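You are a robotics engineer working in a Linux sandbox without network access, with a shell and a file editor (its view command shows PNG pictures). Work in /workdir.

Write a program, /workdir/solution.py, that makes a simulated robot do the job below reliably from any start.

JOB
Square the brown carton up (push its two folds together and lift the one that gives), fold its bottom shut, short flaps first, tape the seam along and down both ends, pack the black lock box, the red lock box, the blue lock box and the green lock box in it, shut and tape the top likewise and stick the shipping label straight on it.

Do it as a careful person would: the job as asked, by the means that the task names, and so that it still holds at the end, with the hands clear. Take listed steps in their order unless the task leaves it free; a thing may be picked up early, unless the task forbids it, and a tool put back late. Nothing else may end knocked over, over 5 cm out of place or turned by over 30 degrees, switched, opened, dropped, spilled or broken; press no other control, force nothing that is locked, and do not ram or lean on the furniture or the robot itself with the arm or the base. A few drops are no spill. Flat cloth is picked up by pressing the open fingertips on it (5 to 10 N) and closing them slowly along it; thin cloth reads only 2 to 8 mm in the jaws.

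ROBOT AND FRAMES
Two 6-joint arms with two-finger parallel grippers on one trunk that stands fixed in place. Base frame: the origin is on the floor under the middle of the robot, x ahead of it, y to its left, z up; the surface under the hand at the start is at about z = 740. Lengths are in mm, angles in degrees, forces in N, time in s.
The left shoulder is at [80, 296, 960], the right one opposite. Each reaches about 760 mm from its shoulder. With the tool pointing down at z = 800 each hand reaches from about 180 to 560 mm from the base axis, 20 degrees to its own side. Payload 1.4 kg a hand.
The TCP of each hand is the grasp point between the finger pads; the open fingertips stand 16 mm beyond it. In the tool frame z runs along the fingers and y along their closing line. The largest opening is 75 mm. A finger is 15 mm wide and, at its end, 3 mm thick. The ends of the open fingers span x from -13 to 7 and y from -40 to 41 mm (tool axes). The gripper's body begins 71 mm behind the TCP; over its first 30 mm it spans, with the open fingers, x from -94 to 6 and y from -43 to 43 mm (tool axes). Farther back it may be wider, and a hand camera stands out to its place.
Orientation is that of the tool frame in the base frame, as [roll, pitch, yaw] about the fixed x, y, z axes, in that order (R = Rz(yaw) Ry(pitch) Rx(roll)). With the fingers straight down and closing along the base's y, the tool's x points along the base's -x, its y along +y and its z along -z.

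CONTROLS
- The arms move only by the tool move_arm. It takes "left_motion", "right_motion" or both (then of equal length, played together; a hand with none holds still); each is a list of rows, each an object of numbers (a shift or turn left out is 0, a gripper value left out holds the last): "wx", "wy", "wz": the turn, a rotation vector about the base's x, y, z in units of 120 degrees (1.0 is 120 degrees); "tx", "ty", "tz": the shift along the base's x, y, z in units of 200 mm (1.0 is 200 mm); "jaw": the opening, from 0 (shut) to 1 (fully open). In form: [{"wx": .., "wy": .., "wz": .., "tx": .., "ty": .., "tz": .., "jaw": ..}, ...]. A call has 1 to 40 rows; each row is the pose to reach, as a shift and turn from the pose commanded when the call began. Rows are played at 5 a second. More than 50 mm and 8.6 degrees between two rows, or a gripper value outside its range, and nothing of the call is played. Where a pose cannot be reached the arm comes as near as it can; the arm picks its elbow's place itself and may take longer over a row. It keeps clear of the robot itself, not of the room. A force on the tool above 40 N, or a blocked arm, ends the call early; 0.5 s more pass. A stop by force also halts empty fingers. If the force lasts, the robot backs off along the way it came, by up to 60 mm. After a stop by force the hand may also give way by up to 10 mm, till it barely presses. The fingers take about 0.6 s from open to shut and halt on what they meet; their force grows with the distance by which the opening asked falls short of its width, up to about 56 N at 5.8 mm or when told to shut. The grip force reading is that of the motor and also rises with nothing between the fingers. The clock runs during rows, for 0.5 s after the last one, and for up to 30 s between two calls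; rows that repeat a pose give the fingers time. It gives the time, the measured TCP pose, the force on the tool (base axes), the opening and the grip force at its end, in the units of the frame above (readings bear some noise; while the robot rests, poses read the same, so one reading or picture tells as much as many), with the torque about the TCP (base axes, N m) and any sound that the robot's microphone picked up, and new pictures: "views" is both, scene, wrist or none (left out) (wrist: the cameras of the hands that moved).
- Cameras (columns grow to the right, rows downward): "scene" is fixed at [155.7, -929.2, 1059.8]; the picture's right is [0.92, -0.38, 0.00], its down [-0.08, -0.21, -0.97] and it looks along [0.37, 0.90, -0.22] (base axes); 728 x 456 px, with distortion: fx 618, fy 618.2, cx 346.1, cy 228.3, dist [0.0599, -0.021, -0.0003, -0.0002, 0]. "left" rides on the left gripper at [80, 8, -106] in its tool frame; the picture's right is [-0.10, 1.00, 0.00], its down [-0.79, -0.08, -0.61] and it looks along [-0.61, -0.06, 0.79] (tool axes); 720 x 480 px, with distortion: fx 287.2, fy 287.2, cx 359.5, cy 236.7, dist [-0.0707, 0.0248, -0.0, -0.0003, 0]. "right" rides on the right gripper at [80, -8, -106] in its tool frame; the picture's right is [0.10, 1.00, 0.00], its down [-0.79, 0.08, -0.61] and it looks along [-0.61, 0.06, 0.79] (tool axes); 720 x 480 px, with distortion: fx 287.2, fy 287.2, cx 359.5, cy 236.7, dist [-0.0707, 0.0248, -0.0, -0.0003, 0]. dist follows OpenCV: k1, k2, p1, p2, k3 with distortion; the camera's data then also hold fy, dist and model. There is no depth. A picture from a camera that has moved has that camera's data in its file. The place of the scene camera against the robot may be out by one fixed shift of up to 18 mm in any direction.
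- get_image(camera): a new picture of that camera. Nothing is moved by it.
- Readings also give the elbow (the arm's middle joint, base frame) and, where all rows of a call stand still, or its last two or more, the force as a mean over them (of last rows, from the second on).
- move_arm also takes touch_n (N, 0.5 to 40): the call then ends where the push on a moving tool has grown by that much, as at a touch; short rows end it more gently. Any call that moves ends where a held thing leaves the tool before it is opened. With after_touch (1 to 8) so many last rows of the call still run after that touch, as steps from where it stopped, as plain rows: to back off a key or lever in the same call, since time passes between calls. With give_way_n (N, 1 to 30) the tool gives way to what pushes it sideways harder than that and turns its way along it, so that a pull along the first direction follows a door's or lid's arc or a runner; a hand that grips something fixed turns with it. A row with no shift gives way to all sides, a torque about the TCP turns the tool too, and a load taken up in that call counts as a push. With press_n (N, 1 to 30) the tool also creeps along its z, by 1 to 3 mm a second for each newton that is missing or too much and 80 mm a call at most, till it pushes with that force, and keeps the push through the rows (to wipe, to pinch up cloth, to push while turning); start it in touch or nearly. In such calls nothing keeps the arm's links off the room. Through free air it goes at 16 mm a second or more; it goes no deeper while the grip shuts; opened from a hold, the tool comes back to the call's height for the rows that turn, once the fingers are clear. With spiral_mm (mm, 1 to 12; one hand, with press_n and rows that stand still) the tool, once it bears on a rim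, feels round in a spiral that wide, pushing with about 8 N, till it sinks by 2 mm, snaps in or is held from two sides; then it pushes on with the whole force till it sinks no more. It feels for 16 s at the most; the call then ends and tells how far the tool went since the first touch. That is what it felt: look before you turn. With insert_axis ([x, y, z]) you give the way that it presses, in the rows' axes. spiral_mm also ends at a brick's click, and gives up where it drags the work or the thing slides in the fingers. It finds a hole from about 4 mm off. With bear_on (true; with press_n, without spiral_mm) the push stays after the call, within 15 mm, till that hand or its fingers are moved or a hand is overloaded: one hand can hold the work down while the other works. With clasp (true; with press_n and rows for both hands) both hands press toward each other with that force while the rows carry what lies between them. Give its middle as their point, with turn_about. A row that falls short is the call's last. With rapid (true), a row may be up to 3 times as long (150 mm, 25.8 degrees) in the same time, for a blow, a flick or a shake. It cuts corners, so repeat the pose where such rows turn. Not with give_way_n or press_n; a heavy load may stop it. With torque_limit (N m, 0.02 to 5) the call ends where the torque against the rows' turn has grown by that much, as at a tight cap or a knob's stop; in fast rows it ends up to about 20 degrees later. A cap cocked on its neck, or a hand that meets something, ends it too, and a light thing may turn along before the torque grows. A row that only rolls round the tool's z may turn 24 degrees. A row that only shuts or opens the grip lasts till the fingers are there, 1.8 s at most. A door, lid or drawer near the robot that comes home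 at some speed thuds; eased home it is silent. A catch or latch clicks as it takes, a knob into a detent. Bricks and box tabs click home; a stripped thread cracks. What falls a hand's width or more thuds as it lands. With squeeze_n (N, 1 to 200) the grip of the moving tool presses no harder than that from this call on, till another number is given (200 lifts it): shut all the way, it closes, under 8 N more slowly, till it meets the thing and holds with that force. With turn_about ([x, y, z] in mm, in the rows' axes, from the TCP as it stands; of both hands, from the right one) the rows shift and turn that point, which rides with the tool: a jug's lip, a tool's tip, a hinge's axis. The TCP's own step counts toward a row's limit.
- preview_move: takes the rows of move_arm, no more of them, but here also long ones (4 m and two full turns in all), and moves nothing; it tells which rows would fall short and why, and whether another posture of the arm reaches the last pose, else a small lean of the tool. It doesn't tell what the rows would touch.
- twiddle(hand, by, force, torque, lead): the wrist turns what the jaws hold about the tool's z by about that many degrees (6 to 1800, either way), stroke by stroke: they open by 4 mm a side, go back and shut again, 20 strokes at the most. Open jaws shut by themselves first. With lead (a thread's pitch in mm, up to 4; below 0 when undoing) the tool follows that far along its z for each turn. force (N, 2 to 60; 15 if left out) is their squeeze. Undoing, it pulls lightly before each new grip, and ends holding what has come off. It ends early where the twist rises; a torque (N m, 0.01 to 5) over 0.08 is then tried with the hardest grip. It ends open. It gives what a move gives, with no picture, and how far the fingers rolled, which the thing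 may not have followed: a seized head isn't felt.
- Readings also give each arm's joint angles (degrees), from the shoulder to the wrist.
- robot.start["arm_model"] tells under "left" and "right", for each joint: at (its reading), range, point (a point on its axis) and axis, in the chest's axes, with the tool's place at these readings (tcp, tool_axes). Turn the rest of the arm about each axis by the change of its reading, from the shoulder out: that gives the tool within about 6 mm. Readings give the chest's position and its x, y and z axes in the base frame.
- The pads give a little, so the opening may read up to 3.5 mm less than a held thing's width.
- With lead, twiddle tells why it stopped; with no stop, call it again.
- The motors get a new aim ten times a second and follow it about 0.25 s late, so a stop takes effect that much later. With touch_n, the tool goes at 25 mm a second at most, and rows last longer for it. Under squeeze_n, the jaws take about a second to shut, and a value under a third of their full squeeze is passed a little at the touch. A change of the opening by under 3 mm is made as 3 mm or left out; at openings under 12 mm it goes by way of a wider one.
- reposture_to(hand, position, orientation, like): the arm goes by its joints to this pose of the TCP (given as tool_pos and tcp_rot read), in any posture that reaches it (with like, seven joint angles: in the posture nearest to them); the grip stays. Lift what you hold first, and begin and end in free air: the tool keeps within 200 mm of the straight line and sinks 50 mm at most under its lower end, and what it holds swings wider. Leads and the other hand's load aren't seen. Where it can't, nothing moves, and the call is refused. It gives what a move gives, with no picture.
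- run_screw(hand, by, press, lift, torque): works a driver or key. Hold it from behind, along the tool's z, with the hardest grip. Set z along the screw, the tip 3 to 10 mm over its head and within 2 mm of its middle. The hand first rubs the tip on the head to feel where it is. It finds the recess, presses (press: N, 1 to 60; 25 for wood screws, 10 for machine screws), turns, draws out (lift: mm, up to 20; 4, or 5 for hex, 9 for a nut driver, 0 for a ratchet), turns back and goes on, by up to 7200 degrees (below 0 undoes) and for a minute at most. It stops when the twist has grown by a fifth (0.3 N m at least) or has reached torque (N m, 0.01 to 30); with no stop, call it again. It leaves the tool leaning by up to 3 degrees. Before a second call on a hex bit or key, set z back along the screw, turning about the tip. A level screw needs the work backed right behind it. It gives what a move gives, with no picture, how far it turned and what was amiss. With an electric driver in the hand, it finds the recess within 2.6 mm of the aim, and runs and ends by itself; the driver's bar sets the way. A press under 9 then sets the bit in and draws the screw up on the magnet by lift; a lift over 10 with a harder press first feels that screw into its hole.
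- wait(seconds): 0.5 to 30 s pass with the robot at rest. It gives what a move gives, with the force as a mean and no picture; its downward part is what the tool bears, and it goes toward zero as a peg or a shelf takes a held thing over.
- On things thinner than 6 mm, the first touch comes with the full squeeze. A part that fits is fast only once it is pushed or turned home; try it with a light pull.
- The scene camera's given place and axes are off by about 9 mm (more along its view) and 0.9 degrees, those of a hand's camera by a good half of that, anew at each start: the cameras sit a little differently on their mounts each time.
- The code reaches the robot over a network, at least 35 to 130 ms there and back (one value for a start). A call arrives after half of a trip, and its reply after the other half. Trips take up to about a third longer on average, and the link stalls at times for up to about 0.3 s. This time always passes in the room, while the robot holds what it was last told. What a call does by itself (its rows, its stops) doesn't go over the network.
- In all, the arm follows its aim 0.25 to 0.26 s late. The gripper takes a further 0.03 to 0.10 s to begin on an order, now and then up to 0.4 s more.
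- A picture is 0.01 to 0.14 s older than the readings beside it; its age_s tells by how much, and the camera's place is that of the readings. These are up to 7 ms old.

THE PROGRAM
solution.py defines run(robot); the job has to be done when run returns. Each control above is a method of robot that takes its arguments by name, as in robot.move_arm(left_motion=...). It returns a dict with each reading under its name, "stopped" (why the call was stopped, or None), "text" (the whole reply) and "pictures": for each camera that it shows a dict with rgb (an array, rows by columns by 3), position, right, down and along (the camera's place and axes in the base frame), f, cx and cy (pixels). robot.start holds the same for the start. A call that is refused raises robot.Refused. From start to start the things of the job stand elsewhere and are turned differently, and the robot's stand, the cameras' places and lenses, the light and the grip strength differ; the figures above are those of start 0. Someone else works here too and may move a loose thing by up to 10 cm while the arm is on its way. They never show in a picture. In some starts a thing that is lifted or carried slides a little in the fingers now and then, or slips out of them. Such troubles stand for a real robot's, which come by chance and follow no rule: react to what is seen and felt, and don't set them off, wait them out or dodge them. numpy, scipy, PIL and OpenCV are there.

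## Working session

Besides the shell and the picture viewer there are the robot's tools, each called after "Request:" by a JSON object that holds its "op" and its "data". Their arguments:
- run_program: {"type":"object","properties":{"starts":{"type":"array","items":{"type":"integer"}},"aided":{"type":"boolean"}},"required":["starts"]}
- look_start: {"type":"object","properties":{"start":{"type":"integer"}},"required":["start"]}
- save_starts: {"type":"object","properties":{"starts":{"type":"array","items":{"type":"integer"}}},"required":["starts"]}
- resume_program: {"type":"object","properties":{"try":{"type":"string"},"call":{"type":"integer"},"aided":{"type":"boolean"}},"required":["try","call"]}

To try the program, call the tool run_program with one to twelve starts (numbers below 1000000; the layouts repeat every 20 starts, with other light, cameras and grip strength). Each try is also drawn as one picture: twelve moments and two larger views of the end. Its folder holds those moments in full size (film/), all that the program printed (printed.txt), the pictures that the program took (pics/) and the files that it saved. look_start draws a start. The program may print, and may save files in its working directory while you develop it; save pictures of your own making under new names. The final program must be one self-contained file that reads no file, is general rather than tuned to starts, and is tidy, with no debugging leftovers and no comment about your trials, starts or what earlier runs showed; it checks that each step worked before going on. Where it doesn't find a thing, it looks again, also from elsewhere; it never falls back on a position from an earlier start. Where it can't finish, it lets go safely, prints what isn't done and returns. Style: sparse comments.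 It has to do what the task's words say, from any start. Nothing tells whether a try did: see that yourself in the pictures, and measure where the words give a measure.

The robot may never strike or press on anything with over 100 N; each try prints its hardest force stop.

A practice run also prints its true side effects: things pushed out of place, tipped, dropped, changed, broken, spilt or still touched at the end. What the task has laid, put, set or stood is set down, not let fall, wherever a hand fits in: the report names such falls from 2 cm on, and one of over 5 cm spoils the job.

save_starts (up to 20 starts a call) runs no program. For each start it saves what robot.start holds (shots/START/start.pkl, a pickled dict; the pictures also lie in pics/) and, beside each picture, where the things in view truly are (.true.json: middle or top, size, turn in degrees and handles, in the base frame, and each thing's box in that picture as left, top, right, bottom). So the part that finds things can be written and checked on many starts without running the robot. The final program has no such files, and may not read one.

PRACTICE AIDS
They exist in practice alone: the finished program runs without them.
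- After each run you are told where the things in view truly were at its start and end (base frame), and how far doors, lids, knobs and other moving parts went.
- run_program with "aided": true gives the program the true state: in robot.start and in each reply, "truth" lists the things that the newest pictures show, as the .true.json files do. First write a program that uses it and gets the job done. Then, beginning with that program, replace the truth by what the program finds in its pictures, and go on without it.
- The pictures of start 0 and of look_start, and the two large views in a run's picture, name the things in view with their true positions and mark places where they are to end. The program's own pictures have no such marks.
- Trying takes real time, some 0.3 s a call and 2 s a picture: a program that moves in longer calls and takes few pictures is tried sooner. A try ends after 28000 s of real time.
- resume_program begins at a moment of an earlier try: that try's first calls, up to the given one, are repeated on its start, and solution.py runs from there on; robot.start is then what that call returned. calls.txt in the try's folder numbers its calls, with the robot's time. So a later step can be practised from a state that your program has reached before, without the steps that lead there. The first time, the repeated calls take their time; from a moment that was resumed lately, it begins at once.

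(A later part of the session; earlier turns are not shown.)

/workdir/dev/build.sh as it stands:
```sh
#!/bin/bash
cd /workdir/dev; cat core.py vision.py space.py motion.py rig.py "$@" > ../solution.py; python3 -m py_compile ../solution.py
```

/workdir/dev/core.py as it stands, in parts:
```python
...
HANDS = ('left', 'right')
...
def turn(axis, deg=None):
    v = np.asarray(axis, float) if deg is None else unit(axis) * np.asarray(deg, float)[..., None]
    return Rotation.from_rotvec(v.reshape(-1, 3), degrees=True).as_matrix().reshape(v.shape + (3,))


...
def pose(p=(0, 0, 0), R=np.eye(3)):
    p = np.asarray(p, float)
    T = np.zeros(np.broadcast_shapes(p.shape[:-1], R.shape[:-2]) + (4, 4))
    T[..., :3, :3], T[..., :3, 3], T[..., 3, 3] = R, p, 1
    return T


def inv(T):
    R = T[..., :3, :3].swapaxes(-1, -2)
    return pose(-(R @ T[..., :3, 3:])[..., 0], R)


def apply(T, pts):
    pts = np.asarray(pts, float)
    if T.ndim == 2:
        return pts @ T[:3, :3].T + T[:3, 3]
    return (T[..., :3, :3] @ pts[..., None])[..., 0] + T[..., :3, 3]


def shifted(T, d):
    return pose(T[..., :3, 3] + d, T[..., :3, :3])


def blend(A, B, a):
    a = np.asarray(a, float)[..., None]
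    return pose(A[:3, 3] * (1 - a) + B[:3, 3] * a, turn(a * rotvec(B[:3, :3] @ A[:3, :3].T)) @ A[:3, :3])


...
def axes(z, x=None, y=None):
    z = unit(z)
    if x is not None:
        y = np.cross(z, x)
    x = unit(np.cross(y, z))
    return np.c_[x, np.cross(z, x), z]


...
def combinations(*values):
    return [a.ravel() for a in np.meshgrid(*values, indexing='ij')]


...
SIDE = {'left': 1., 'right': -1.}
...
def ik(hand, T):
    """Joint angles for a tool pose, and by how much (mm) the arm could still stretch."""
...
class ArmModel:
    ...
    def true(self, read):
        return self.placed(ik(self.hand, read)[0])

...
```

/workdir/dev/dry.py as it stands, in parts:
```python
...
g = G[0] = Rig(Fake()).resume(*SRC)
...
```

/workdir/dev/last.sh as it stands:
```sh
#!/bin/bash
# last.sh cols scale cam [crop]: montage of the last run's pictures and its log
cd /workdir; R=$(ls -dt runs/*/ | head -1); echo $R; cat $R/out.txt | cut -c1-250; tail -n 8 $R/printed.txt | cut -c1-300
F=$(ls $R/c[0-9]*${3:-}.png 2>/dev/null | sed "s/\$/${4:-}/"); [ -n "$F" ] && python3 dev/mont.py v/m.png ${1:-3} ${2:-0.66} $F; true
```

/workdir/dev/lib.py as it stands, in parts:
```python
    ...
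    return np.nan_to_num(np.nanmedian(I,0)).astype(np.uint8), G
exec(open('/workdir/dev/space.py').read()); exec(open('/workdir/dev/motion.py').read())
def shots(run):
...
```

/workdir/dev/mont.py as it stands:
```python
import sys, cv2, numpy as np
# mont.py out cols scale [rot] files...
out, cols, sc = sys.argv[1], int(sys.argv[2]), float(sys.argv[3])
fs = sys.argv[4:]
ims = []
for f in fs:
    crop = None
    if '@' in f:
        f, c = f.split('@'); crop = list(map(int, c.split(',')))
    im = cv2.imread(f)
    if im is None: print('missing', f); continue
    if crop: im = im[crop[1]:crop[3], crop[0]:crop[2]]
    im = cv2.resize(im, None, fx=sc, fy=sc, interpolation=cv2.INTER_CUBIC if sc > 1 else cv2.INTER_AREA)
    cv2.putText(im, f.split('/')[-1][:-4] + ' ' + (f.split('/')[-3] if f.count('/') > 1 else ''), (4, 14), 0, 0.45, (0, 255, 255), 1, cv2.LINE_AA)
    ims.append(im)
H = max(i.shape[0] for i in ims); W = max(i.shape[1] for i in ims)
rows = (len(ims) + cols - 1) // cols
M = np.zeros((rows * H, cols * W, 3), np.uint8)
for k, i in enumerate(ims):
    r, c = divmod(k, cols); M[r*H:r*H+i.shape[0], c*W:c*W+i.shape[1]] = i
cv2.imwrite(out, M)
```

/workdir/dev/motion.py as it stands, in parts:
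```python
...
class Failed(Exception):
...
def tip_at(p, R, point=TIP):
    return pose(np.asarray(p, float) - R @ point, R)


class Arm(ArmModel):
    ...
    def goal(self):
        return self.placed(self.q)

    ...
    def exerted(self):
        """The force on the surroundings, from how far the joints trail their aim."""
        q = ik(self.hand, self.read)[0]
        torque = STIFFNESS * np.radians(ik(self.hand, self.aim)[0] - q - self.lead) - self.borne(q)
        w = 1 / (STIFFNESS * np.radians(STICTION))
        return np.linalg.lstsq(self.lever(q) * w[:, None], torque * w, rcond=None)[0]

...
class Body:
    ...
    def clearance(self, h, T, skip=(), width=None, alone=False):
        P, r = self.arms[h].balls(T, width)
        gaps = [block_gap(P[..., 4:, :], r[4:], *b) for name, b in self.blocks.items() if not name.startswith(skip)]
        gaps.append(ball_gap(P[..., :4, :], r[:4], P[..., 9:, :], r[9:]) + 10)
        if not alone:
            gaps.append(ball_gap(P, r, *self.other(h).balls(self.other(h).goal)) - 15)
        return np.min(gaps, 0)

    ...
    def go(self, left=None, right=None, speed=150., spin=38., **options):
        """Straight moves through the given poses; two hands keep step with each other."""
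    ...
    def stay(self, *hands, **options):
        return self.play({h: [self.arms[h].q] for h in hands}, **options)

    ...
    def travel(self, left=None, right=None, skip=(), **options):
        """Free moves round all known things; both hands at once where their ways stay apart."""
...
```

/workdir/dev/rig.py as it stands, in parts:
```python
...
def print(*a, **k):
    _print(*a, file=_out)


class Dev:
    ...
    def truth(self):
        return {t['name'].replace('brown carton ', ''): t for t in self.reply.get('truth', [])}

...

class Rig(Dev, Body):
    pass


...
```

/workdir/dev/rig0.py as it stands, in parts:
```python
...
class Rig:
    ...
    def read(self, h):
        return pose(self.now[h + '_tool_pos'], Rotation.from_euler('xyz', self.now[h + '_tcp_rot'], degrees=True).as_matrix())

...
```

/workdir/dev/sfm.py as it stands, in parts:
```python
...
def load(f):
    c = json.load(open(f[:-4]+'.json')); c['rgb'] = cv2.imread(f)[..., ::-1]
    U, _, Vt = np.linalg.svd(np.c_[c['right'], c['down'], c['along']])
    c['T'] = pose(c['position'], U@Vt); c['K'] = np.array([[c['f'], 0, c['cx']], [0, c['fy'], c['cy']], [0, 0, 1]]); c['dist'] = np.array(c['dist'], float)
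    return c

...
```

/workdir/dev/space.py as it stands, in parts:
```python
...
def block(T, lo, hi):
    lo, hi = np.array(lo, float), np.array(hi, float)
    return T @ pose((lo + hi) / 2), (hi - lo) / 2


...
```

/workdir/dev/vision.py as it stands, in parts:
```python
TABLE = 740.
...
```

```bash
cd /workdir/dev; cat > job.py <<'EOF'


LONG, WIDE, TALL, FLAP = 223.5, 153.5, 91., 75.


def carton_pose(x, y, yaw, rolled):
    """The middle of the carton's walls (z toward its top) when it has been tipped forward by 0, 90, 180 or 270 degrees."""
    height = {0: TALL / 2 + 2, 90: WIDE / 2, 180: TALL / 2 + FLAP, 270: WIDE / 2}[rolled % 360]
    return pose([x, y, TABLE + height], turn(Z, yaw) @ turn(Y, rolled))


class Job(Body):
    def put_carton(self, K, top=FLAP, bottom=FLAP):
        self.carton = K
        self.blocks['carton'] = block(K, [-WIDE / 2, -LONG / 2, -TALL / 2 - bottom], [WIDE / 2, LONG / 2, TALL / 2 + top])

    def clasp_hold(self, h, path, spot):
        """The best way for two fingertips to bear on an end wall all along the carton's path."""
        lean, pitch = combinations([-70, -60, 47, 55, 65], np.arange(0, 360, 5.))
        s = SIDE[h]
        R = turn(Y, pitch) @ turn(-s * X, np.abs(lean)) @ axes(-Z, x=-s * Y) @ turn(Z, 180 * (lean < 0))
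        holds = tip_at(spot + s * Y * LONG / 2, R, np.where(lean[:, None] > 0, [6.5, 0, 16.5], [-6, 0, 16.5])[..., None])
        return holds
EOF
python3 - <<'EOF'
s=open('/workdir/dev/motion.py').read()
s=s.replace("return pose(np.asarray(p, float) - R @ point, R)","return pose(p, R) @ pose(-np.asarray(point, float))")
open('/workdir/dev/motion.py','w').write(s)
EOF
cat > job.py <<'EOF'


LONG, WIDE, TALL, FLAP = 223.5, 153.5, 91., 75.


def carton_pose(x, y, yaw, rolled):
    """The middle of the carton's walls (z toward its top) when it has been tipped forward by 0, 90, 180 or 270 degrees."""
    height = {0: TALL / 2 + 2, 90: WIDE / 2, 180: TALL / 2 + FLAP, 270: WIDE / 2}[rolled % 360]
    return pose([x, y, TABLE + height], turn(Z, yaw) @ turn(Y, rolled))


class Job(Body):
    def put_carton(self, K, top=FLAP, bottom=FLAP):
        self.carton = K
        self.blocks['carton'] = block(K, [-WIDE / 2, -LONG / 2, -TALL / 2 - bottom], [WIDE / 2, LONG / 2, TALL / 2 + top])

    def best(self, h, T, skip=(), width=None, bonus=0., alone=True):
        """Of the tool paths T[i], the index and score of the one with most room to joint limits and to things."""
        room = self.arms[h].room(T).min(1)
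        score = np.where(room > 2, np.minimum(room, 15), -999.)
        for i in np.argsort(-score - bonus)[:300]:
            if score[i] > 0:
                jump = np.abs(np.diff(ik(h, T[i])[0], axis=0)).max(initial=0)
                score[i] = min(score[i], self.clearance(h, T[i], skip, width, alone).min()) + 1000 - 99 * (jump > 45)
        score = score - 1000
        i = np.argmax(score + bonus)
        return i, score[i]

    def clasp_hold(self, h, path, spot):
        """How two fingertips best bear on an end wall all along the carton's path."""
        lean, pitch = combinations([-70, -60, 47, 55, 65], np.arange(0, 360, 5.))
        s = SIDE[h]
        R = turn(Y, pitch) @ turn(-s * X, np.abs(lean)) @ axes(-Z, x=-s * Y) @ turn(Z, 180 * (lean < 0))
        holds = tip_at(spot + s * Y * LONG / 2, R, np.where(lean[:, None] > 0, [-6, 0, 16.5], [-6, 0, 16.5]))
        i, score = self.best(h, path @ holds[:, None], 'carton', 36)
        print(h, lean[i], pitch[i], score)
        return holds[i], score

    def carry(self, goal, spot=(0, 0, 0), top=FLAP, bottom=FLAP):
        """Lifts the carton between the fingertips of both hands and sets it down in a new pose."""
        self.put_carton(self.carton, top, bottom)
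        frame, half = self.blocks['carton']
        corners = apply(inv(self.carton) @ frame, np.transpose(combinations(*[[-1, 1]] * 3)) * half)
        path = blend(self.carton, goal, np.linspace(0, 1, 13))
        path = shifted(path, (TABLE + 12 - apply(path[:, None], corners)[..., 2].min(1))[:, None] * Z)
        path = np.r_[[self.carton], path, [goal]]
        holds = {}
        for h in HANDS:
            holds[h], score = self.clasp_hold(h, path, np.array(spot))
            if score < 0:
                raise Failed('no hold to carry the carton by')
            self.arms[h].point = np.array([-6, 0, 16.5])
        at = lambda K, out=0.: {h: K @ shifted(holds[h], out * SIDE[h] * Y) for h in HANDS}
        inward = lambda K, force: {h: -force * SIDE[h] * K[:3, 1] for h in HANDS}
        self.travel(**at(path[0], 25), jaw={h: 36 for h in HANDS})
        self.go(**at(path[0], 0), speed=25)
        self.go(**at(path[0], -1), speed=1, push=inward(path[0], 4), hold=2)
        self.go(**at(path[1:-1], -1), speed=80, spin=22, push=inward(goal, 4))
        self.go(**at(shifted(goal, -2 * Z), -1), speed=20, hold=2)
        self.go(**at(goal, 1), speed=2, push=inward(goal, 0))
        self.go(**at(goal, 25), speed=60)
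        self.put_carton(goal, top, bottom)
EOF
python3 - <<'EOF'
s=open('/workdir/dev/rig.py').read()
s=s.replace("class Rig(Dev, Body):\n    pass","""class Rig(Dev, Job):
    MEMO = ('carton', 'blocks', 'gun', 'boxes', 'label', 'notes')

    def things(self, start):
        import json
        T = {}
        for c in ['scene', 'left', 'right']:
            for t in json.load(open(f'/workdir/shots/{start % 20}/pics/000_{c}.true.json'))['things']:
                T[t['name']] = t
        for n, t in T.items():
            F = pose([*t['centre'][:2], TABLE], turn(Z, t['yaw'])) if 'yaw' in t and 'centre' in t else None
            if 'lock box' in n and 'goal' not in n:
                self.blocks[n] = block(F, [-48, -28, 0], [48, 28, 36])
            elif 'label' in n:
                self.blocks['feeder'] = block(F, [-60, -57, 0], [60, 96, 77])
            elif 'gun' in n:
                self.gun = F
                self.blocks['gun roll'] = block(F, [-19, -47, 0], [89, 61, 58])
                self.blocks['gun handle'] = block(F, [-153, -31, 0], [0, -7, 48])
                self.blocks['gun head'] = block(F, [60, -64, 0], [154, -20, 58])

    def carton_truth(self):
        T = self.truth()
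        print('   K', *[f"{''.join(w[0] for w in k.split())}={t['now']:.0f}@{np.array(t['pivot'], int)}" for k, t in sorted(T.items()) if 'now' in t], T.get('brown carton', {}).get('centre'))
""")
open('/workdir/dev/rig.py','w').write(s)
EOF
sed -i 's/motion.py rig.py/motion.py job.py rig.py/' build.sh
cat > e7.py <<'EOF'


SRC = ('014_start1', None)


def main(g):
    g.things(1)
    g.go(left=shifted(g.left.goal, -90 * g.left.goal[:3, 2]), right=shifted(g.right.goal, [0, -10, 40]), push={h: [0, 0, 0] for h in HANDS}, views='scene')
    g.carton_truth()
    g.put_carton(carton_pose(473, -19, 9, 90))
    try:
        g.carry(carton_pose(420, -110, -15, 180))
    except Failed as e:
        print(e)
        g.carry(carton_pose(420, -110, -15, 90))
        g.carton_truth()
        g.carry(carton_pose(420, -110, -15, 180))
    g.stay('left', 'right', views='both')
    g.carton_truth()
EOF
cd ..; dev/build.sh e7.py; time python3 dev/dry.py 39 v
```

```text
resumed 39 130.8
#40 t=132.2 (0) | l [307.8 -11.8 819.7] err [0. 0. 0.] F [-0.  0.  0.] w 0.0 | r [ 499.3 -234.9  887.8] err [ 0.  0. -0.] F [-0. -0.  0.] w 0.0
   K bbf=0@[428 -26 895] btf=0@[518 -11 895] bw=90@[ 491 -127  894] fbf=-0@[428 -27 742] ftf=0@[518 -12 742] lbf=0@[414  85 819] ltf=0@[496  98 819] lw=90@[455  90 894] r
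left 55 205.0 -9.252418835224717
no hold to carry the carton by
left -60 220.0 15.0
right 47 260.0 1.5932383535206327
#41 t=137.2 (3) | l [451.6 116.1 816.7] err [-0. -0. -0.] F [-0.  0.  0.] w 0.0 | r [ 494.4 -154.1  816.7] err [-0. -0.  0.] F [-0. -0.  0.] w 0.0
#42 t=139.0 (3) | l [455.5  91.4 816.7] err [-0. -0.  0.] F [-0.  0.  0.] w 0.0 | r [ 490.4 -129.4  816.7] err [0. 0. 0.] F [-0. -0.  0.] w 0.0
#43 t=141.2 (3) | l [455.6  90.4 816.7] err [-0. -0.  0.] F [ 0.6 -4.   0. ] w 0.0 | r [ 490.3 -128.4  816.7] err [-0. -0.  0.] F [-0.6  4.   0. ] w 0.0
#44 t=143.8 (3) | l [448.6  -3.  828.7] err [-0. -0.  0.] F [-1.  -3.9  0. ] w 0.0 | r [ 391.3 -217.   828.7] err [0. 0. 0.] F [1.  3.9 0. ] w 0.0
#45 t=145.6 (3) | l [448.6  -3.  814.7] err [-0. -0.  0.] F [-1.  -3.9  0. ] w 0.0 | r [ 391.3 -217.   814.7] err [-0. -0. -0.] F [ 1.   3.9 -0. ] w 0.0
#46 t=147.8 (3) | l [449.1  -1.1 816.7] err [-0.  0. -0.] F [-0.  0.  0.] w 0.0 | r [ 390.8 -218.9  816.7] err [ 0. -0.  0.] F [ 0.  0. -0.] w 0.0
#47 t=149.0 (3) | l [455.3  22.1 816.7] err [-0.  0.  0.] F [-0.  0.  0.] w 0.0 | r [ 384.6 -242.1  816.7] err [-0. -0.  0.] F [ 0.  0. -0.] w 0.0
   K bbf=0@[428 -26 895] btf=0@[518 -11 895] bw=90@[ 491 -127  894] fbf=-0@[428 -27 742] ftf=0@[518 -12 742] lbf=0@[414  85 819] ltf=0@[496  98 819] lw=90@[455  90 894] r
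left -70 200.0 11.692862780642713
right 47 220.0 4.434889238074675
#48 t=151.2 (4) | l [455.4  22.1 816.7] err [-0.  0.  0.] F [-0.  0.  0.] w 0.0 | r [ 384.6 -242.1  816.7] err [ 0. -0. -0.] F [ 0.  0. -0.] w 0.0
#49 t=152.8 (4) | l [448.9  -2.1 816.7] err [ 0. -0. -0.] F [-0.  0.  0.] w 0.0 | r [ 391.1 -217.9  816.7] err [-0.  0.  0.] F [ 0.  0. -0.] w 0.0
#50 t=154.8 (4) | l [448.6  -3.  816.7] err [-0.  0. -0.] F [-1.  -3.9  0. ] w 0.0 | r [ 391.3 -217.   816.7] err [-0.  0.  0.] F [ 1.   3.9 -0. ] w 0.0
#51 t=159.8 (4) | l [448.6  -3.  872.5] err [-0.  0. -0.] F [-1.  -3.9  0. ] w 0.0 | r [ 391.3 -217.   872.5] err [-0.  0. -0.] F [ 1.   3.9 -0. ] w 0.0
#52 t=161.6 (4) | l [448.6  -3.  858.5] err [0. 0. 0.] F [-1.  -3.9  0. ] w 0.0 | r [ 391.3 -217.   858.5] err [-0.  0.  0.] F [ 1.   3.9 -0. ] w 0.0
#53 t=163.8 (4) | l [449.2  -1.1 860.5] err [-0.  0.  0.] F [-0.  0.  0.] w 0.0 | r [ 390.8 -218.9  860.5] err [-0.  0.  0.] F [-0.  0. -0.] w 0.0
#54 t=165.0 (4) | l [455.4  22.1 860.5] err [-0.  0.  0.] F [0. 0. 0.] w 0.0 | r [ 384.6 -242.1  860.5] err [0. 0. 0.] F [ 0.  0. -0.] w 0.0
#55 t=165.8 (4)
   K bbf=0@[428 -26 895] btf=0@[518 -11 895] bw=90@[ 491 -127  894] fbf=-0@[428 -27 742] ftf=0@[518 -12 742] lbf=0@[414  85 819] ltf=0@[496  98 819] lw=90@[455  90 894] r
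real	0m4.125s
user	0m4.164s
sys	0m0.111s
```

Request:
{"op": "resume_program", "data": {"try": "014_start1", "call": 39, "aided": true}}

```text
start 1: the program ran to its end; ended at 170 s after 16 calls; force stops 0; side effects: ct carton back is still touched; picture: runs/018_start1/film.png
truly, at the start (base frame, mm): brown carton middle [470.0, -23.0, 742.0], turned -82.0 degrees; black lock box middle [268.0, 166.0, 758.0], turned -104.0 degrees; brown carton inside top [430.0, -29.0, 818.0], turned -82.0 degrees; red lock box middle [314.0, 290.0, 758.0], turned 99.0 degrees; blue lock box middle [472.0, 174.0, 758.0], turned 136.0 degrees; green lock box middle [455.0, 325.0, 758.0], turned 154.0 degrees; shipping label middle [630.0, 228.0, 815.0], turned -102.0 degrees; brown carton left bottom flap middle [385.0, 0.0, 748.0], turned to 0.0 degrees (shut 90.0, open 0.0); brown carton front bottom flap middle [387.0, -35.0, 742.0], turned to 0.0 degrees (shut 90.0, open 0.0); brown carton left wall middle [465.0, 12.0, 748.0], turned to 2.0 degrees (shut 90.0, open 0.0); brown carton back bottom flap middle [409.0, -183.0, 751.0], turned to 0.0 degrees (shut 90.0, open 0.0); brown carton back wall middle [492.0, -171.0, 751.0], turned to 178.0 degrees (shut 90.0, open 0.0); brown carton left top flap middle [544.0, 23.0, 748.0], turned to 0.0 degrees (shut 90.0, open 0.0); brown carton front top flap middle [553.0, -11.0, 742.0], turned to 0.0 degrees (shut 90.0, open 0.0); brown carton back top flap middle [574.0, -159.0, 751.0], turned to 0.0 degrees (shut 90.0, open 0.0); blue tape gun middle [391.0, -359.0, 769.0], turned 5.0 degrees
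truly, at the end (base frame, mm): brown carton middle [404.0, -120.0, 742.0], turned -106.0 degrees; black lock box middle [268.0, 166.0, 758.0], turned -104.0 degrees; red lock box middle [314.0, 290.0, 758.0], turned 99.0 degrees; green lock box middle [455.0, 325.0, 758.0], turned 154.0 degrees; shipping label middle [630.0, 228.0, 815.0], turned -102.0 degrees; brown carton left wall middle [433.0, -22.0, 818.0], turned to 82.3 degrees (shut 90.0, open 0.0); brown carton left top flap middle [509.0, -44.0, 818.0], turned to 0.0 degrees (shut 90.0, open 0.0); brown carton right wall middle [370.0, -237.0, 818.0], turned to 82.3 degrees (shut 90.0, open 0.0); brown carton back wall middle [399.0, -139.0, 894.0], turned to 97.7 degrees (shut 90.0, open 0.0); brown carton right top flap middle [447.0, -259.0, 818.0], turned to -0.0 degrees (shut 90.0, open 0.0); brown carton back top flap middle [479.0, -163.0, 894.0], turned to 0.1 degrees (shut 90.0, open 0.0); brown carton left bottom flap middle [356.0, 0.0, 818.0], turned to 0.0 degrees (shut 90.0, open 0.0); brown carton right bottom flap middle [293.0, -215.0, 818.0], turned to -0.0 degrees (shut 90.0, open 0.0); brown carton back bottom flap middle [318.0, -116.0, 894.0], turned to 0.2 degrees (shut 90.0, open 0.0); blue tape gun middle [391.0, -359.0, 769.0], turned 5.0 degrees; brown carton front top flap middle [485.0, -143.0, 742.0], turned to 0.7 degrees (shut 90.0, open 0.0)
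truly, parts that move: brown carton left bottom flap turns from 90 (shut) to 0 (open) degrees: 0 at the start, 0 to 0 on the way, 0 at the end; brown carton front bottom flap turns from 90 (shut) to 0 (open) degrees: 0 at the start, 0 to 1 on the way, 1 at the end; brown carton left wall turns from 90 (shut) to 0 (open) degrees: 2 at the start, 2 to 93.6 on the way, 82.3 at the end; brown carton back bottom flap turns from 90 (shut) to 0 (open) degrees: 0 at the start, 0 to 0.2 on the way, 0.2 at the end; brown carton back wall turns from 90 (shut) to 0 (open) degrees: 178 at the start, 86.4 to 178 on the way, 97.7 at the end; brown carton left top flap turns from 90 (shut) to 0 (open) degrees: 0 at the start, 0 to 0 on the way, 0 at the end; brown carton front top flap turns from 90 (shut) to 0 (open) degrees: 0 at the start, 0 to 0.7 on the way, 0.7 at the end; brown carton back top flap turns from 90 (shut) to 0 (open) degrees: 0 at the start, 0 to 0.1 on the way, 0.1 at the end
```

```bash
cd /workdir; dev/last.sh; R=runs/018_start1; python3 dev/mont.py v/m.png 3 0.66 $(ls $R/film/*.png | tail -n 6)
```

```text
runs/018_start1/
resumed 39 130.8
#40 t=132.2 (2) | l [306.4 -10.6 817.7] err [-1.5  1.2 -2. ] F [ 0.5 -0.2 -0.3] w 0.0 | r [ 498.2 -233.5  883.2] err [-1.1  1.4 -4.6] F [-0.1 -0.5  1.9] w 0.0
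   K bbf=0@[427 -26 895] btf=0@[517 -11 895] bw=90@[ 490 -127  894] fbf=-0@[427 -26 742] ftf=0@[517 -11 742] lbf=0@[413  85 819] ltf=0@[496  98 819] lw=90@[455  90 894] rbf=-0@[ 449 -136  819] rtf=-0@[ 531 -123  818] rw=90@[ 490 -127  744] [472.0, -1
left 55 205.0 -9.252418835224717
no hold to carry the carton by
left -60 220.0 15.0
right 47 260.0 1.5932383535206327
#41 t=140.7 (13) | l [450.1 117.1 815.5] err [-1.5  1.  -1.2] F [ 1.1 -0.9 -0. ] w 35.8 | r [ 492.4 -153.3  815.8] err [-1.9  0.8 -1. ] F [-0.2 -0.5  0.4] w 35.8
#42 t=142.4 (16) | l [457.4  95.8 817. ] err [2.  4.5 0.3] F [ 0.7 -1.6 -0.1] w 35.8 | r [ 490.1 -133.3  812.4] err [-0.4 -3.9 -4.4] F [ 0.2  1.6 -0.7] w 35.8
#43 t=144.7 (21) | l [457.7  95.6 813.9] err [ 2.1  5.2 -2.9] F [-0.  -4.6  0.4] w 35.8 | r [ 489.9 -131.1  813.2] err [-0.4 -2.7 -3.5] F [-1.5  4.6 -0.3] w 35.8
#44 t=147.2 (27) | l [453.4   3.1 827.4] err [ 4.7  6.1 -1.3] F [-0.9 -6.3 -0.9] w 35.8 | r [ 388.8 -216.8  827.7] err [-2.5  0.1 -1. ] F [0.8 4.  0. ] w 35.8
#45 t=149.1 (31) | l [453.3   2.2 814.8] err [4.7 5.2 0.1] F [-0.5 -6.3 -0.3] w 35.8 | r [ 388.1 -217.8  812.6] err [-3.2 -0.8 -2.1] F [ 2.1  5.2 -0.7] w 35.8
#46 t=151.2 (37) | l [454.6   3.  816.5] err [ 5.5  4.1 -0.2] F [-0.2 -1.5 -0.2] w 35.8 | r [ 387.3 -219.7  812.2] err [-3.5 -0.8 -4.6] F [0.4 0.5 0.3] w 35.8
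#47 t=152.4 (39) | l [455.7  21.6 815.2] err [ 0.4 -0.5 -1.5] F [-0.4  0.6  0.3] w 35.8 | r [ 385.4 -242.4  816.2] err [ 0.8 -0.3 -0.6] F [-0.8 -0.3  0.4] w 35.8
   K bbf=0@[395 -97 895] btf=0@[ 483 -121  895] bw=90@[ 410 -215  894] fbf=-0@[395 -97 742] ftf=0@[ 483 -121  742] lbf=0@[428  10 819] ltf=0@[509 -13 819] lw=90@[468  -3 894] rbf=-0@[ 369 -206  819] rtf=-0@[ 450 -228  819] rw=90@[ 410 -215  744] [439
left -70 200.0 11.692862780642713
right 47 220.0 4.434889238074675
#48 t=154.9 (42) | l [455.4  21.1 818.9] err [ 0.1 -1.   2.2] F [0.1 0.3 0.3] w 35.8 | r [ 382.  -241.4  814.5] err [-2.6  0.6 -2.2] F [ 0.5  0.5 -0.3] w 35.8
#49 t=156.5 (44) | l [451.6   1.9 816.9] err [2.7 4.  0.1] F [ 0.6 -2.4  0.2] w 35.8 | r [ 389.6 -221.1  816. ] err [-1.5 -3.2 -0.8] F [ 2.8  3.4 -1.5] w 35.8
#50 t=158.4 (49) | l [452.4   0.1 817.1] err [3.8 3.2 0.4] F [-1.4 -4.9 -0.1] w 35.8 | r [ 390.5 -220.4  814.7] err [-0.8 -3.4 -2.1] F [ 2.6  6.4 -1.1] w 35.8
#51 t=163.6 (60) | l [447.1 -10.3 887.4] err [-1.5 -7.3 14.9] F [-0.9 -2.3 -1.3] w 35.8 | r [ 403.1 -208.   910.2] err [11.8  9.  37.7] F [ 0.6  3.  -8.4] w 35.5
#52 t=165.4 (63) | l [447.8  -9.1 883.5] err [-0.9 -6.1 25. ] F [-0.2 -4.2 -3.5] w 36.2 | r [ 405.  -206.   909.3] err [13.7 11.  50.8] F [  1.2   3.  -11.3] w 35.2
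#53 t=167.6 (68) | l [451.2  -1.9 862.5] err [ 2.  -0.9  2. ] F [-0.1 -0.5 -1.3] w 35.8 | r [ 404.3 -208.1  909.7] err [13.5 10.8 49.2] F [ -0.4  -0.6 -11.9] w 35.2
#54 t=168.8 (70) | l [456.3  22.4 864.5] err [0.9 0.3 4. ] F [ 1.  -1.1 -1. ] w 35.8 | r [ 396.  -235.6  908.7] err [11.4  6.5 48.2] F [  0.2   2.1 -12.6] w 35.2
#55 t=169.6 (73) | r [ 396.1 -235.2  908.4] err [11.5  6.9 47.9] F [  0.1   1.8 -12.5] w 35.2
   K bbf=0@[ 355 -126  894] btf=0@[ 442 -152  894] bw=98@[ 368 -245  892] ftf=1@[ 448 -133  742] lbf=0@[392 -10 818] ltf=0@[473 -34 818] lw=82@[429 -33 892] rbf=-0@[ 330 -225  818] rtf=-0@[ 410 -249  818] rw=82@[ 373 -226  743] [404.0, -120.0, 742.0]
```

View /workdir/v/m.png

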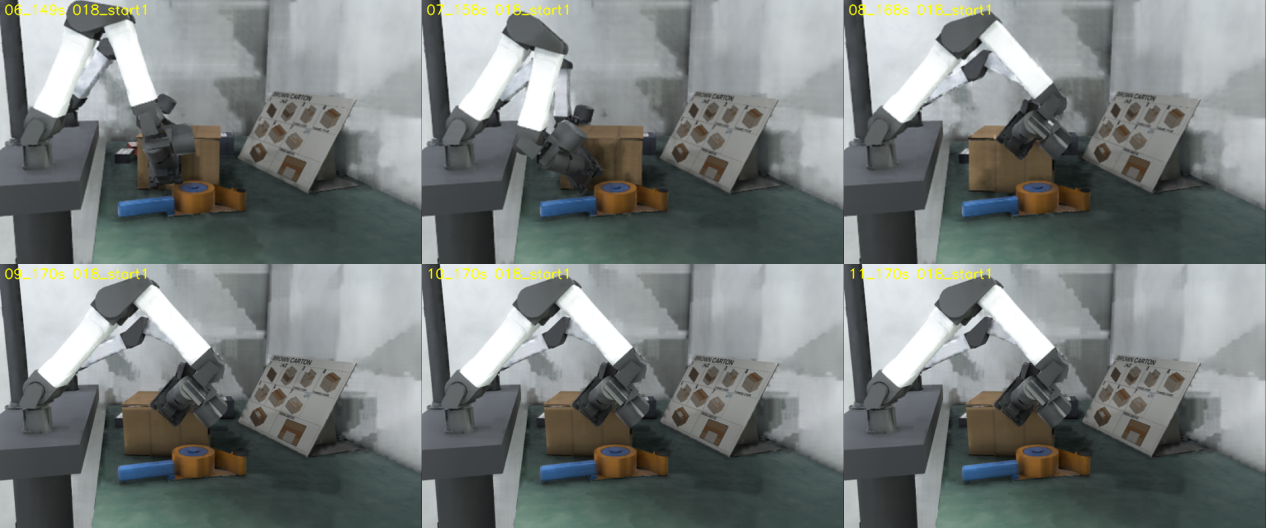

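```bash
cd /workdir; sed -i 's/np.where(lean\[:, None\] > 0, \[-6, 0, 16.5\], \[-6, 0, 16.5\])/np.where(lean[:, None] > 0, [6.5, 0, 16.5], [-6, 0, 16.5])/' dev/job.py
cat > dev/e8.py <<'EOF'


SRC = ('018_start1', None)


def main(g):
    K = carton_pose(439, -109, -15.5, 90)
    g.put_carton(K)
    path = np.array([K, shifted(K, 50 * Z)])
    holds = {h: g.clasp_hold(h, path, np.zeros(3))[0] for h in HANDS}
    at = lambda K, out=0.: {h: K @ shifted(holds[h], out * SIDE[h] * Y) for h in HANDS}
    inward = lambda K, force: {h: -force * SIDE[h] * K[:3, 1] for h in HANDS}
    def st():
        T = g.truth(); print('     ', T['back top flap']['pivot'], T['back bottom flap']['pivot'], T['back wall']['now'], T['back wall']['pivot'])
    g.travel(**at(K, 25))
    g.go(**at(K, 0), speed=25); st()
    g.go(**at(K, -1), speed=1, push=inward(K, 4), hold=2, views='both'); st()
    for z in (10, 20, 30):
        g.go(**at(shifted(K, z * Z), -1), speed=30, hold=1); st()
    g.stay(*HANDS, hold=10, views='both'); st()
    for a in (10, 20):
        g.go(**at(shifted(K, 45 * Z) @ pose(R=turn(Y, a)), -1), speed=30, spin=20, hold=1); st()
    g.stay(*HANDS, hold=10, views='both'); st()
EOF
dev/build.sh e8.py;  python3 dev/dry.py 47
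```

```text
resumed 47 152.4
left -70 200.0 15.0
right 47 250.0 -1.7221891780808392
#57 t=169.6 (0) | l [468.6  -2.3 861.7] err [-0.  0.  0.] F [-1.1 -3.9  0. ] w 35.8 | r [ 407.1 -223.9  852.6] err [0. 0. 0.] F [1.1 3.9 0. ] w 35.8
      [483.0, -121.0, 895.0] [395.0, -97.0, 895.0] 90.0 [410.0, -215.0, 894.0]
```

Request:
{"op": "resume_program", "data": {"try": "018_start1", "call": 47, "aided": true}}

```text
start 1: the program ran to its end; ended at 170 s after 10 calls; force stops 0; side effects: ct carton right is still touched; ct carton left is still touched; picture: runs/019_start1/film.png
truly, at the start (base frame, mm): brown carton middle [470.0, -23.0, 742.0], turned -82.0 degrees; black lock box middle [268.0, 166.0, 758.0], turned -104.0 degrees; brown carton inside top [430.0, -29.0, 818.0], turned -82.0 degrees; red lock box middle [314.0, 290.0, 758.0], turned 99.0 degrees; blue lock box middle [472.0, 174.0, 758.0], turned 136.0 degrees; green lock box middle [455.0, 325.0, 758.0], turned 154.0 degrees; shipping label middle [630.0, 228.0, 815.0], turned -102.0 degrees; brown carton left bottom flap middle [385.0, 0.0, 748.0], turned to 0.0 degrees (shut 90.0, open 0.0); brown carton front bottom flap middle [387.0, -35.0, 742.0], turned to 0.0 degrees (shut 90.0, open 0.0); brown carton left wall middle [465.0, 12.0, 748.0], turned to 2.0 degrees (shut 90.0, open 0.0); brown carton back bottom flap middle [409.0, -183.0, 751.0], turned to 0.0 degrees (shut 90.0, open 0.0); brown carton back wall middle [492.0, -171.0, 751.0], turned to 178.0 degrees (shut 90.0, open 0.0); brown carton left top flap middle [544.0, 23.0, 748.0], turned to 0.0 degrees (shut 90.0, open 0.0); brown carton front top flap middle [553.0, -11.0, 742.0], turned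 to 0.0 degrees (shut 90.0, open 0.0); brown carton back top flap middle [574.0, -159.0, 751.0], turned to 0.0 degrees (shut 90.0, open 0.0); blue tape gun middle [391.0, -359.0, 769.0], turned 5.0 degrees
truly, at the end (base frame, mm): brown carton middle [439.0, -112.0, 759.0], turned -106.0 degrees; black lock box middle [268.0, 166.0, 758.0], turned -104.0 degrees; red lock box middle [314.0, 290.0, 758.0], turned 99.0 degrees; shipping label middle [630.0, 228.0, 815.0], turned -102.0 degrees; brown carton left wall middle [470.0, -3.0, 852.0], turned to 100.9 degrees (shut 90.0, open 0.0); brown carton right wall middle [410.0, -216.0, 819.0], turned to 100.9 degrees (shut 90.0, open 0.0); brown carton left bottom flap middle [393.0, 19.0, 852.0], turned to 0.0 degrees (shut 90.0, open 0.0); brown carton left top flap middle [547.0, -25.0, 852.0], turned to 0.0 degrees (shut 90.0, open 0.0); brown carton right bottom flap middle [333.0, -194.0, 818.0], turned to -0.0 degrees (shut 90.0, open 0.0); brown carton right top flap middle [487.0, -238.0, 818.0], turned to -0.0 degrees (shut 90.0, open 0.0); brown carton back wall middle [441.0, -107.0, 912.0], turned to 79.1 degrees (shut 90.0, open 0.0); blue tape gun middle [391.0, -359.0, 769.0], turned 5.0 degrees; brown carton back bottom flap middle [360.0, -84.0, 912.0], turned to 0.0 degrees (shut 90.0, open 0.0); brown carton back top flap middle [522.0, -130.0, 912.0], turned to 0.0 degrees (shut 90.0, open 0.0); brown carton front bottom flap middle [359.0, -89.0, 759.0], turned to -0.0 degrees (shut 90.0, open 0.0); brown carton front top flap middle [520.0, -135.0, 759.0], turned to 0.1 degrees (shut 90.0, open 0.0)
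truly, parts that move: brown carton left bottom flap turns from 90 (shut) to 0 (open) degrees: 0 at the start, 0 to 0 on the way, 0 at the end; brown carton front bottom flap turns from 90 (shut) to 0 (open) degrees: 0 at the start, 0 to 0 on the way, -0 at the end; brown carton left wall turns from 90 (shut) to 0 (open) degrees: 2 at the start, 2 to 100.9 on the way, 100.9 at the end; brown carton back bottom flap turns from 90 (shut) to 0 (open) degrees: 0 at the start, 0 to 0 on the way, 0 at the end; brown carton back wall turns from 90 (shut) to 0 (open) degrees: 178 at the start, 79.1 to 178 on the way, 79.1 at the end; brown carton left top flap turns from 90 (shut) to 0 (open) degrees: 0 at the start, 0 to 0 on the way, 0 at the end; brown carton front top flap turns from 90 (shut) to 0 (open) degrees: 0 at the start, 0 to 0.1 on the way, 0.1 at the end; brown carton back top flap turns from 90 (shut) to 0 (open) degrees: 0 at the start, 0 to 0 on the way, 0 at the end
```

```bash
cd /workdir; dev/last.sh 3 0.66
```

```text
runs/019_start1/
resumed 47 152.4
left -70 200.0 15.0
right 47 250.0 -1.7221891780808392
#48 t=153.9 (2) | l [475.5  22.7 819.5] err [-0.  -0.1  2.8] F [-0.3  0.5  0.3] w 35.8 | r [ 402.8 -249.6  806.4] err [-0.4  0.3 -1.8] F [-0.2 -0.3  0.4] w 35.8
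#49 t=155.7 (4) | l [468.3  -1.1 818. ] err [-0.5  0.2  1.3] F [ 0.2 -0.3  0.4] w 35.8 | r [ 406.8 -227.2  805.3] err [-3.  -1.5 -2.9] F [ 2.4  2.2 -1.3] w 35.8
      [483.0, -121.0, 895.0] [395.0, -97.0, 895.0] 90.0 [410.0, -215.0, 894.0]
#50 t=157.9 (10) | l [467.7  -3.7 818.8] err [-0.8 -1.4  2.1] F [-1.2 -3.3 -0.7] w 35.8 | r [ 407.3 -225.2  805.7] err [-2.8 -0.4 -2.4] F [ 1.9  5.  -0.8] w 35.8
      [483.0, -122.0, 895.0] [396.0, -97.0, 895.0] 90.1 [410.0, -216.0, 894.0]
#51 t=159.2 (14) | l [464.6  -2.6 819.5] err [-4.  -0.3 -7.2] F [-0.9 -3.5 -0.1] w 35.8 | r [ 406.4 -224.8  816. ] err [-3.7 -0.1 -2.1] F [ 2.2  4.9 -0.6] w 35.8
      [480.0, -121.0, 895.0] [392.0, -96.0, 896.0] 90.1 [407.0, -214.0, 894.0]
#52 t=160.4 (17) | l [465.2  -2.2 828.9] err [-3.4  0.1 -7.8] F [-1.1 -3.4  0.3] w 35.8 | r [ 406.9 -224.5  826. ] err [-3.2  0.3 -2.1] F [ 1.3  4.2 -0.2] w 35.8
      [481.0, -120.0, 900.0] [393.0, -95.0, 900.0] 87.3 [407.0, -213.0, 894.0]
#53 t=161.6 (20) | l [465.3  -2.4 839.5] err [-3.2 -0.1 -7.3] F [-1.  -3.5  0.4] w 35.8 | r [ 409.5 -224.4  836.4] err [-0.6  0.4 -1.7] F [0.3 3.6 0. ] w 35.8
      [481.0, -120.0, 905.0] [393.0, -95.0, 906.0] 84.5 [407.0, -213.0, 894.0]
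#54 t=164.4 (28) | l [465.2  -2.4 839.6] err [-3.3 -0.1 -7.2] F [-1.  -3.5  0.4] w 35.8 | r [ 409.7 -224.4  836.6] err [-0.4  0.4 -1.5] F [ 0.6  3.6 -0. ] w 35.8
      [481.0, -120.0, 905.0] [393.0, -95.0, 906.0] 84.4 [407.0, -213.0, 894.0]
#55 t=165.9 (32) | l [463.9  -3.1 857. ] err [-4.6 -0.8 -4.8] F [-0.7 -3.5  0.4] w 35.8 | r [ 406.6 -223.1  851.1] err [-2.1  1.2 -1.6] F [0.5 3.3 0.4] w 35.8
      [482.0, -121.0, 913.0] [394.0, -96.0, 914.0] 80.6 [408.0, -213.0, 894.0]
#56 t=167.3 (35) | l [464.2  -2.5 855.9] err [-4.4 -0.2 -5.8] F [-0.6 -3.8  0.3] w 35.8 | r [ 407.9 -222.5  853.9] err [0.8 1.5 1.3] F [ 1.1  3.5 -0.4] w 35.8
      [485.0, -119.0, 912.0] [397.0, -95.0, 912.0] 79.2 [411.0, -211.0, 893.0]
#57 t=170.1 (43) | l [464.4  -2.6 856.2] err [-4.2 -0.3 -5.5] F [-0.6 -3.8  0.3] w 35.8 | r [ 408.1 -222.6  854. ] err [1.  1.4 1.4] F [ 1.1  3.5 -0.5] w 35.8
      [485.0, -119.0, 912.0] [397.0, -95.0, 912.0] 79.1 [411.0, -211.0, 893.0]
```

View /workdir/v/m.png

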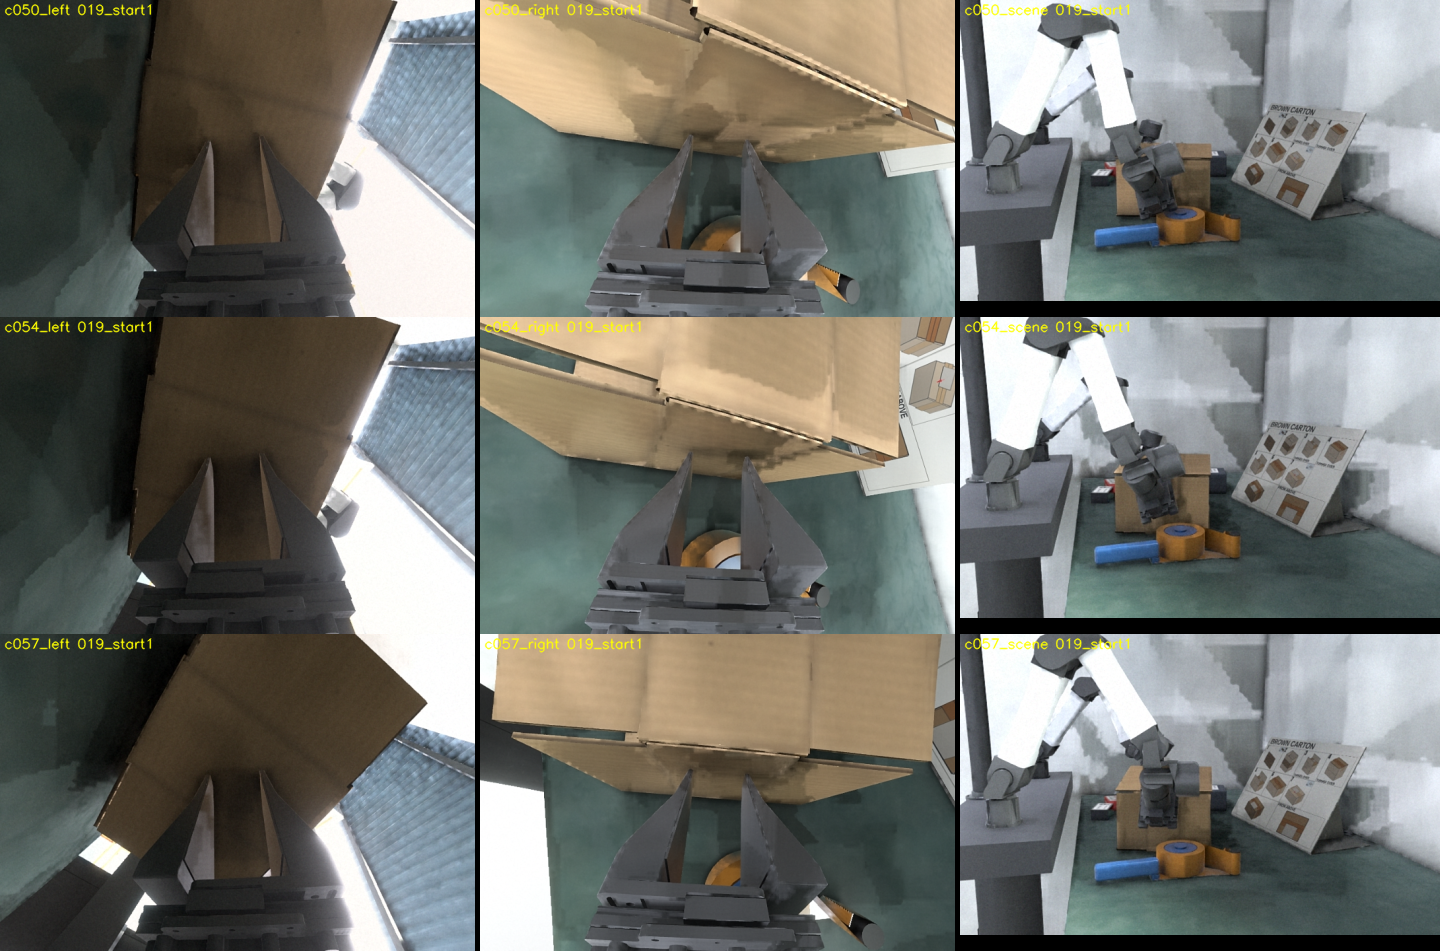

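```bash
cd /workdir; cat > dev/e8.py <<'EOF'


SRC = ('018_start1', None)


def main(g):
    K = carton_pose(439, -109, -15.5, 90)
    g.put_carton(K)
    g.quiet = True
    def hold(h, lean, pitch, z):
        s = SIDE[h]
        R = turn(Y, pitch) @ turn(-s * X, abs(lean)) @ axes(-Z, x=-s * Y) @ turn(Z, 180 * (lean < 0))
        return tip_at(np.array([-z, s * LONG / 2, 0]), R, [6.5, 0, 16.5] if lean > 0 else [-6, 0, 16.5])
    inward = lambda K, force: {h: -force * SIDE[h] * K[:3, 1] for h in HANDS}
    def st(*a):
        T = g.truth(); print(*a, T['back top flap']['pivot'], T['back bottom flap']['pivot'], T['back wall']['now'], T['back wall']['pivot'], g.left.tip, g.right.tip, g.left.exerted(), g.right.exerted())
    for lean, pitch in ((47, 250), (70, 250), (-65, 250)):
        holds = {'left': hold('left', -70, 220, 25), 'right': hold('right', lean, pitch, 25)}
        at = lambda K, out=0.: {h: K @ shifted(holds[h], out * SIDE[h] * Y) for h in HANDS}
        try:
            g.travel(**at(K, 20))
        except Failed as e:
            print(e); continue
        g.go(**at(K, 0), speed=25)
        for N in (4, 8):
            g.go(**at(K, -1), speed=3, push=inward(K, N), hold=2); st(lean, N)
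            g.go(**at(shifted(K, 20 * Z), -1), speed=30, hold=1); st('   up')
            g.go(**at(K, -1), speed=30)
        g.go(**at(K, 2), speed=5, push=inward(K, 0))
        g.go(**at(K, 20), speed=50)
EOF
dev/build.sh e8.py;  python3 dev/dry.py 47 | cut -c1-80 | grep -v '^    '
```

```text
resumed 47 152.4
47 4 [483.0, -121.0, 895.0] [395.0, -97.0, 895.0] 90.0 [410.0, -215.0, 894.0] [4
   up [483.0, -121.0, 895.0] [395.0, -97.0, 895.0] 90.0 [410.0, -215.0, 894.0] [
47 8 [483.0, -121.0, 895.0] [395.0, -97.0, 895.0] 90.0 [410.0, -215.0, 894.0] [4
   up [483.0, -121.0, 895.0] [395.0, -97.0, 895.0] 90.0 [410.0, -215.0, 894.0] [
70 4 [483.0, -121.0, 895.0] [395.0, -97.0, 895.0] 90.0 [410.0, -215.0, 894.0] [4
   up [483.0, -121.0, 895.0] [395.0, -97.0, 895.0] 90.0 [410.0, -215.0, 894.0] [
70 8 [483.0, -121.0, 895.0] [395.0, -97.0, 895.0] 90.0 [410.0, -215.0, 894.0] [4
   up [483.0, -121.0, 895.0] [395.0, -97.0, 895.0] 90.0 [410.0, -215.0, 894.0] [
-65 4 [483.0, -121.0, 895.0] [395.0, -97.0, 895.0] 90.0 [410.0, -215.0, 894.0] [
   up [483.0, -121.0, 895.0] [395.0, -97.0, 895.0] 90.0 [410.0, -215.0, 894.0] [
-65 8 [483.0, -121.0, 895.0] [395.0, -97.0, 895.0] 90.0 [410.0, -215.0, 894.0] [
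   up [483.0, -121.0, 895.0] [395.0, -97.0, 895.0] 90.0 [410.0, -215.0, 894.0] [
-65 8 [483.0, -121.0, 895.0] [395.0, -97.0, 895.0] 90.0 [410.0, -215.0, 894.0] [
   up [483.0, -121.0, 895.0] [395.0, -97.0, 895.0] 90.0 [410.0, -215.0, 894.0] [
```

Request:
{"op": "resume_program", "data": {"try": "018_start1", "call": 47, "aided": true}}

```text
start 1: the program ran to its end; ended at 199 s after 30 calls; force stops 0; side effects: none; picture: runs/020_start1/film.png
truly, at the start (base frame, mm): brown carton middle [470.0, -23.0, 742.0], turned -82.0 degrees; black lock box middle [268.0, 166.0, 758.0], turned -104.0 degrees; brown carton inside top [430.0, -29.0, 818.0], turned -82.0 degrees; red lock box middle [314.0, 290.0, 758.0], turned 99.0 degrees; blue lock box middle [472.0, 174.0, 758.0], turned 136.0 degrees; green lock box middle [455.0, 325.0, 758.0], turned 154.0 degrees; shipping label middle [630.0, 228.0, 815.0], turned -102.0 degrees; brown carton left bottom flap middle [385.0, 0.0, 748.0], turned to 0.0 degrees (shut 90.0, open 0.0); brown carton front bottom flap middle [387.0, -35.0, 742.0], turned to 0.0 degrees (shut 90.0, open 0.0); brown carton left wall middle [465.0, 12.0, 748.0], turned to 2.0 degrees (shut 90.0, open 0.0); brown carton back bottom flap middle [409.0, -183.0, 751.0], turned to 0.0 degrees (shut 90.0, open 0.0); brown carton back wall middle [492.0, -171.0, 751.0], turned to 178.0 degrees (shut 90.0, open 0.0); brown carton left top flap middle [544.0, 23.0, 748.0], turned to 0.0 degrees (shut 90.0, open 0.0); brown carton front top flap middle [553.0, -11.0, 742.0], turned to 0.0 degrees (shut 90.0, open 0.0); brown carton back top flap middle [574.0, -159.0, 751.0], turned to 0.0 degrees (shut 90.0, open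 0.0); blue tape gun middle [391.0, -359.0, 769.0], turned 5.0 degrees
truly, at the end (base frame, mm): brown carton middle [434.0, -108.0, 742.0], turned -106.0 degrees; black lock box middle [268.0, 166.0, 758.0], turned -104.0 degrees; red lock box middle [314.0, 290.0, 758.0], turned 99.0 degrees; shipping label middle [630.0, 228.0, 815.0], turned -102.0 degrees; brown carton right wall middle [403.0, -215.0, 819.0], turned to 90.4 degrees (shut 90.0, open 0.0); brown carton left wall middle [465.0, 0.0, 819.0], turned to 90.4 degrees (shut 90.0, open 0.0); brown carton right top flap middle [480.0, -237.0, 819.0], turned to -0.0 degrees (shut 90.0, open 0.0); brown carton left top flap middle [542.0, -22.0, 819.0], turned to 0.0 degrees (shut 90.0, open 0.0); brown carton left bottom flap middle [388.0, 22.0, 819.0], turned to 0.0 degrees (shut 90.0, open 0.0); brown carton right bottom flap middle [326.0, -193.0, 819.0], turned to 0.0 degrees (shut 90.0, open 0.0); blue tape gun middle [432.0, -360.0, 769.0], turned 17.0 degrees; brown carton back wall middle [434.0, -107.0, 895.0], turned to 89.6 degrees (shut 90.0, open 0.0); brown carton back top flap middle [515.0, -130.0, 895.0], turned to 0.0 degrees (shut 90.0, open 0.0); brown carton back bottom flap middle [354.0, -84.0, 895.0], turned to 0.0 degrees (shut 90.0, open 0.0); brown carton front top flap middle [515.0, -131.0, 742.0], turned to 0.3 degrees (shut 90.0, open 0.0); brown carton front bottom flap middle [353.0, -85.0, 742.0], turned to 0.1 degrees (shut 90.0, open 0.0)
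truly, parts that move: brown carton left bottom flap turns from 90 (shut) to 0 (open) degrees: 0 at the start, 0 to 0 on the way, 0 at the end; brown carton front bottom flap turns from 90 (shut) to 0 (open) degrees: 0 at the start, 0 to 0.1 on the way, 0.1 at the end; brown carton left wall turns from 90 (shut) to 0 (open) degrees: 2 at the start, 2 to 95.2 on the way, 90.4 at the end; brown carton back bottom flap turns from 90 (shut) to 0 (open) degrees: 0 at the start, 0 to 0 on the way, 0 at the end; brown carton back wall turns from 90 (shut) to 0 (open) degrees: 178 at the start, 84.8 to 178 on the way, 89.6 at the end; brown carton left top flap turns from 90 (shut) to 0 (open) degrees: 0 at the start, 0 to 0 on the way, 0 at the end; brown carton front top flap turns from 90 (shut) to 0 (open) degrees: 0 at the start, 0 to 0.3 on the way, 0.3 at the end; brown carton back top flap turns from 90 (shut) to 0 (open) degrees: 0 at the start, 0 to 0 on the way, 0 at the end
```

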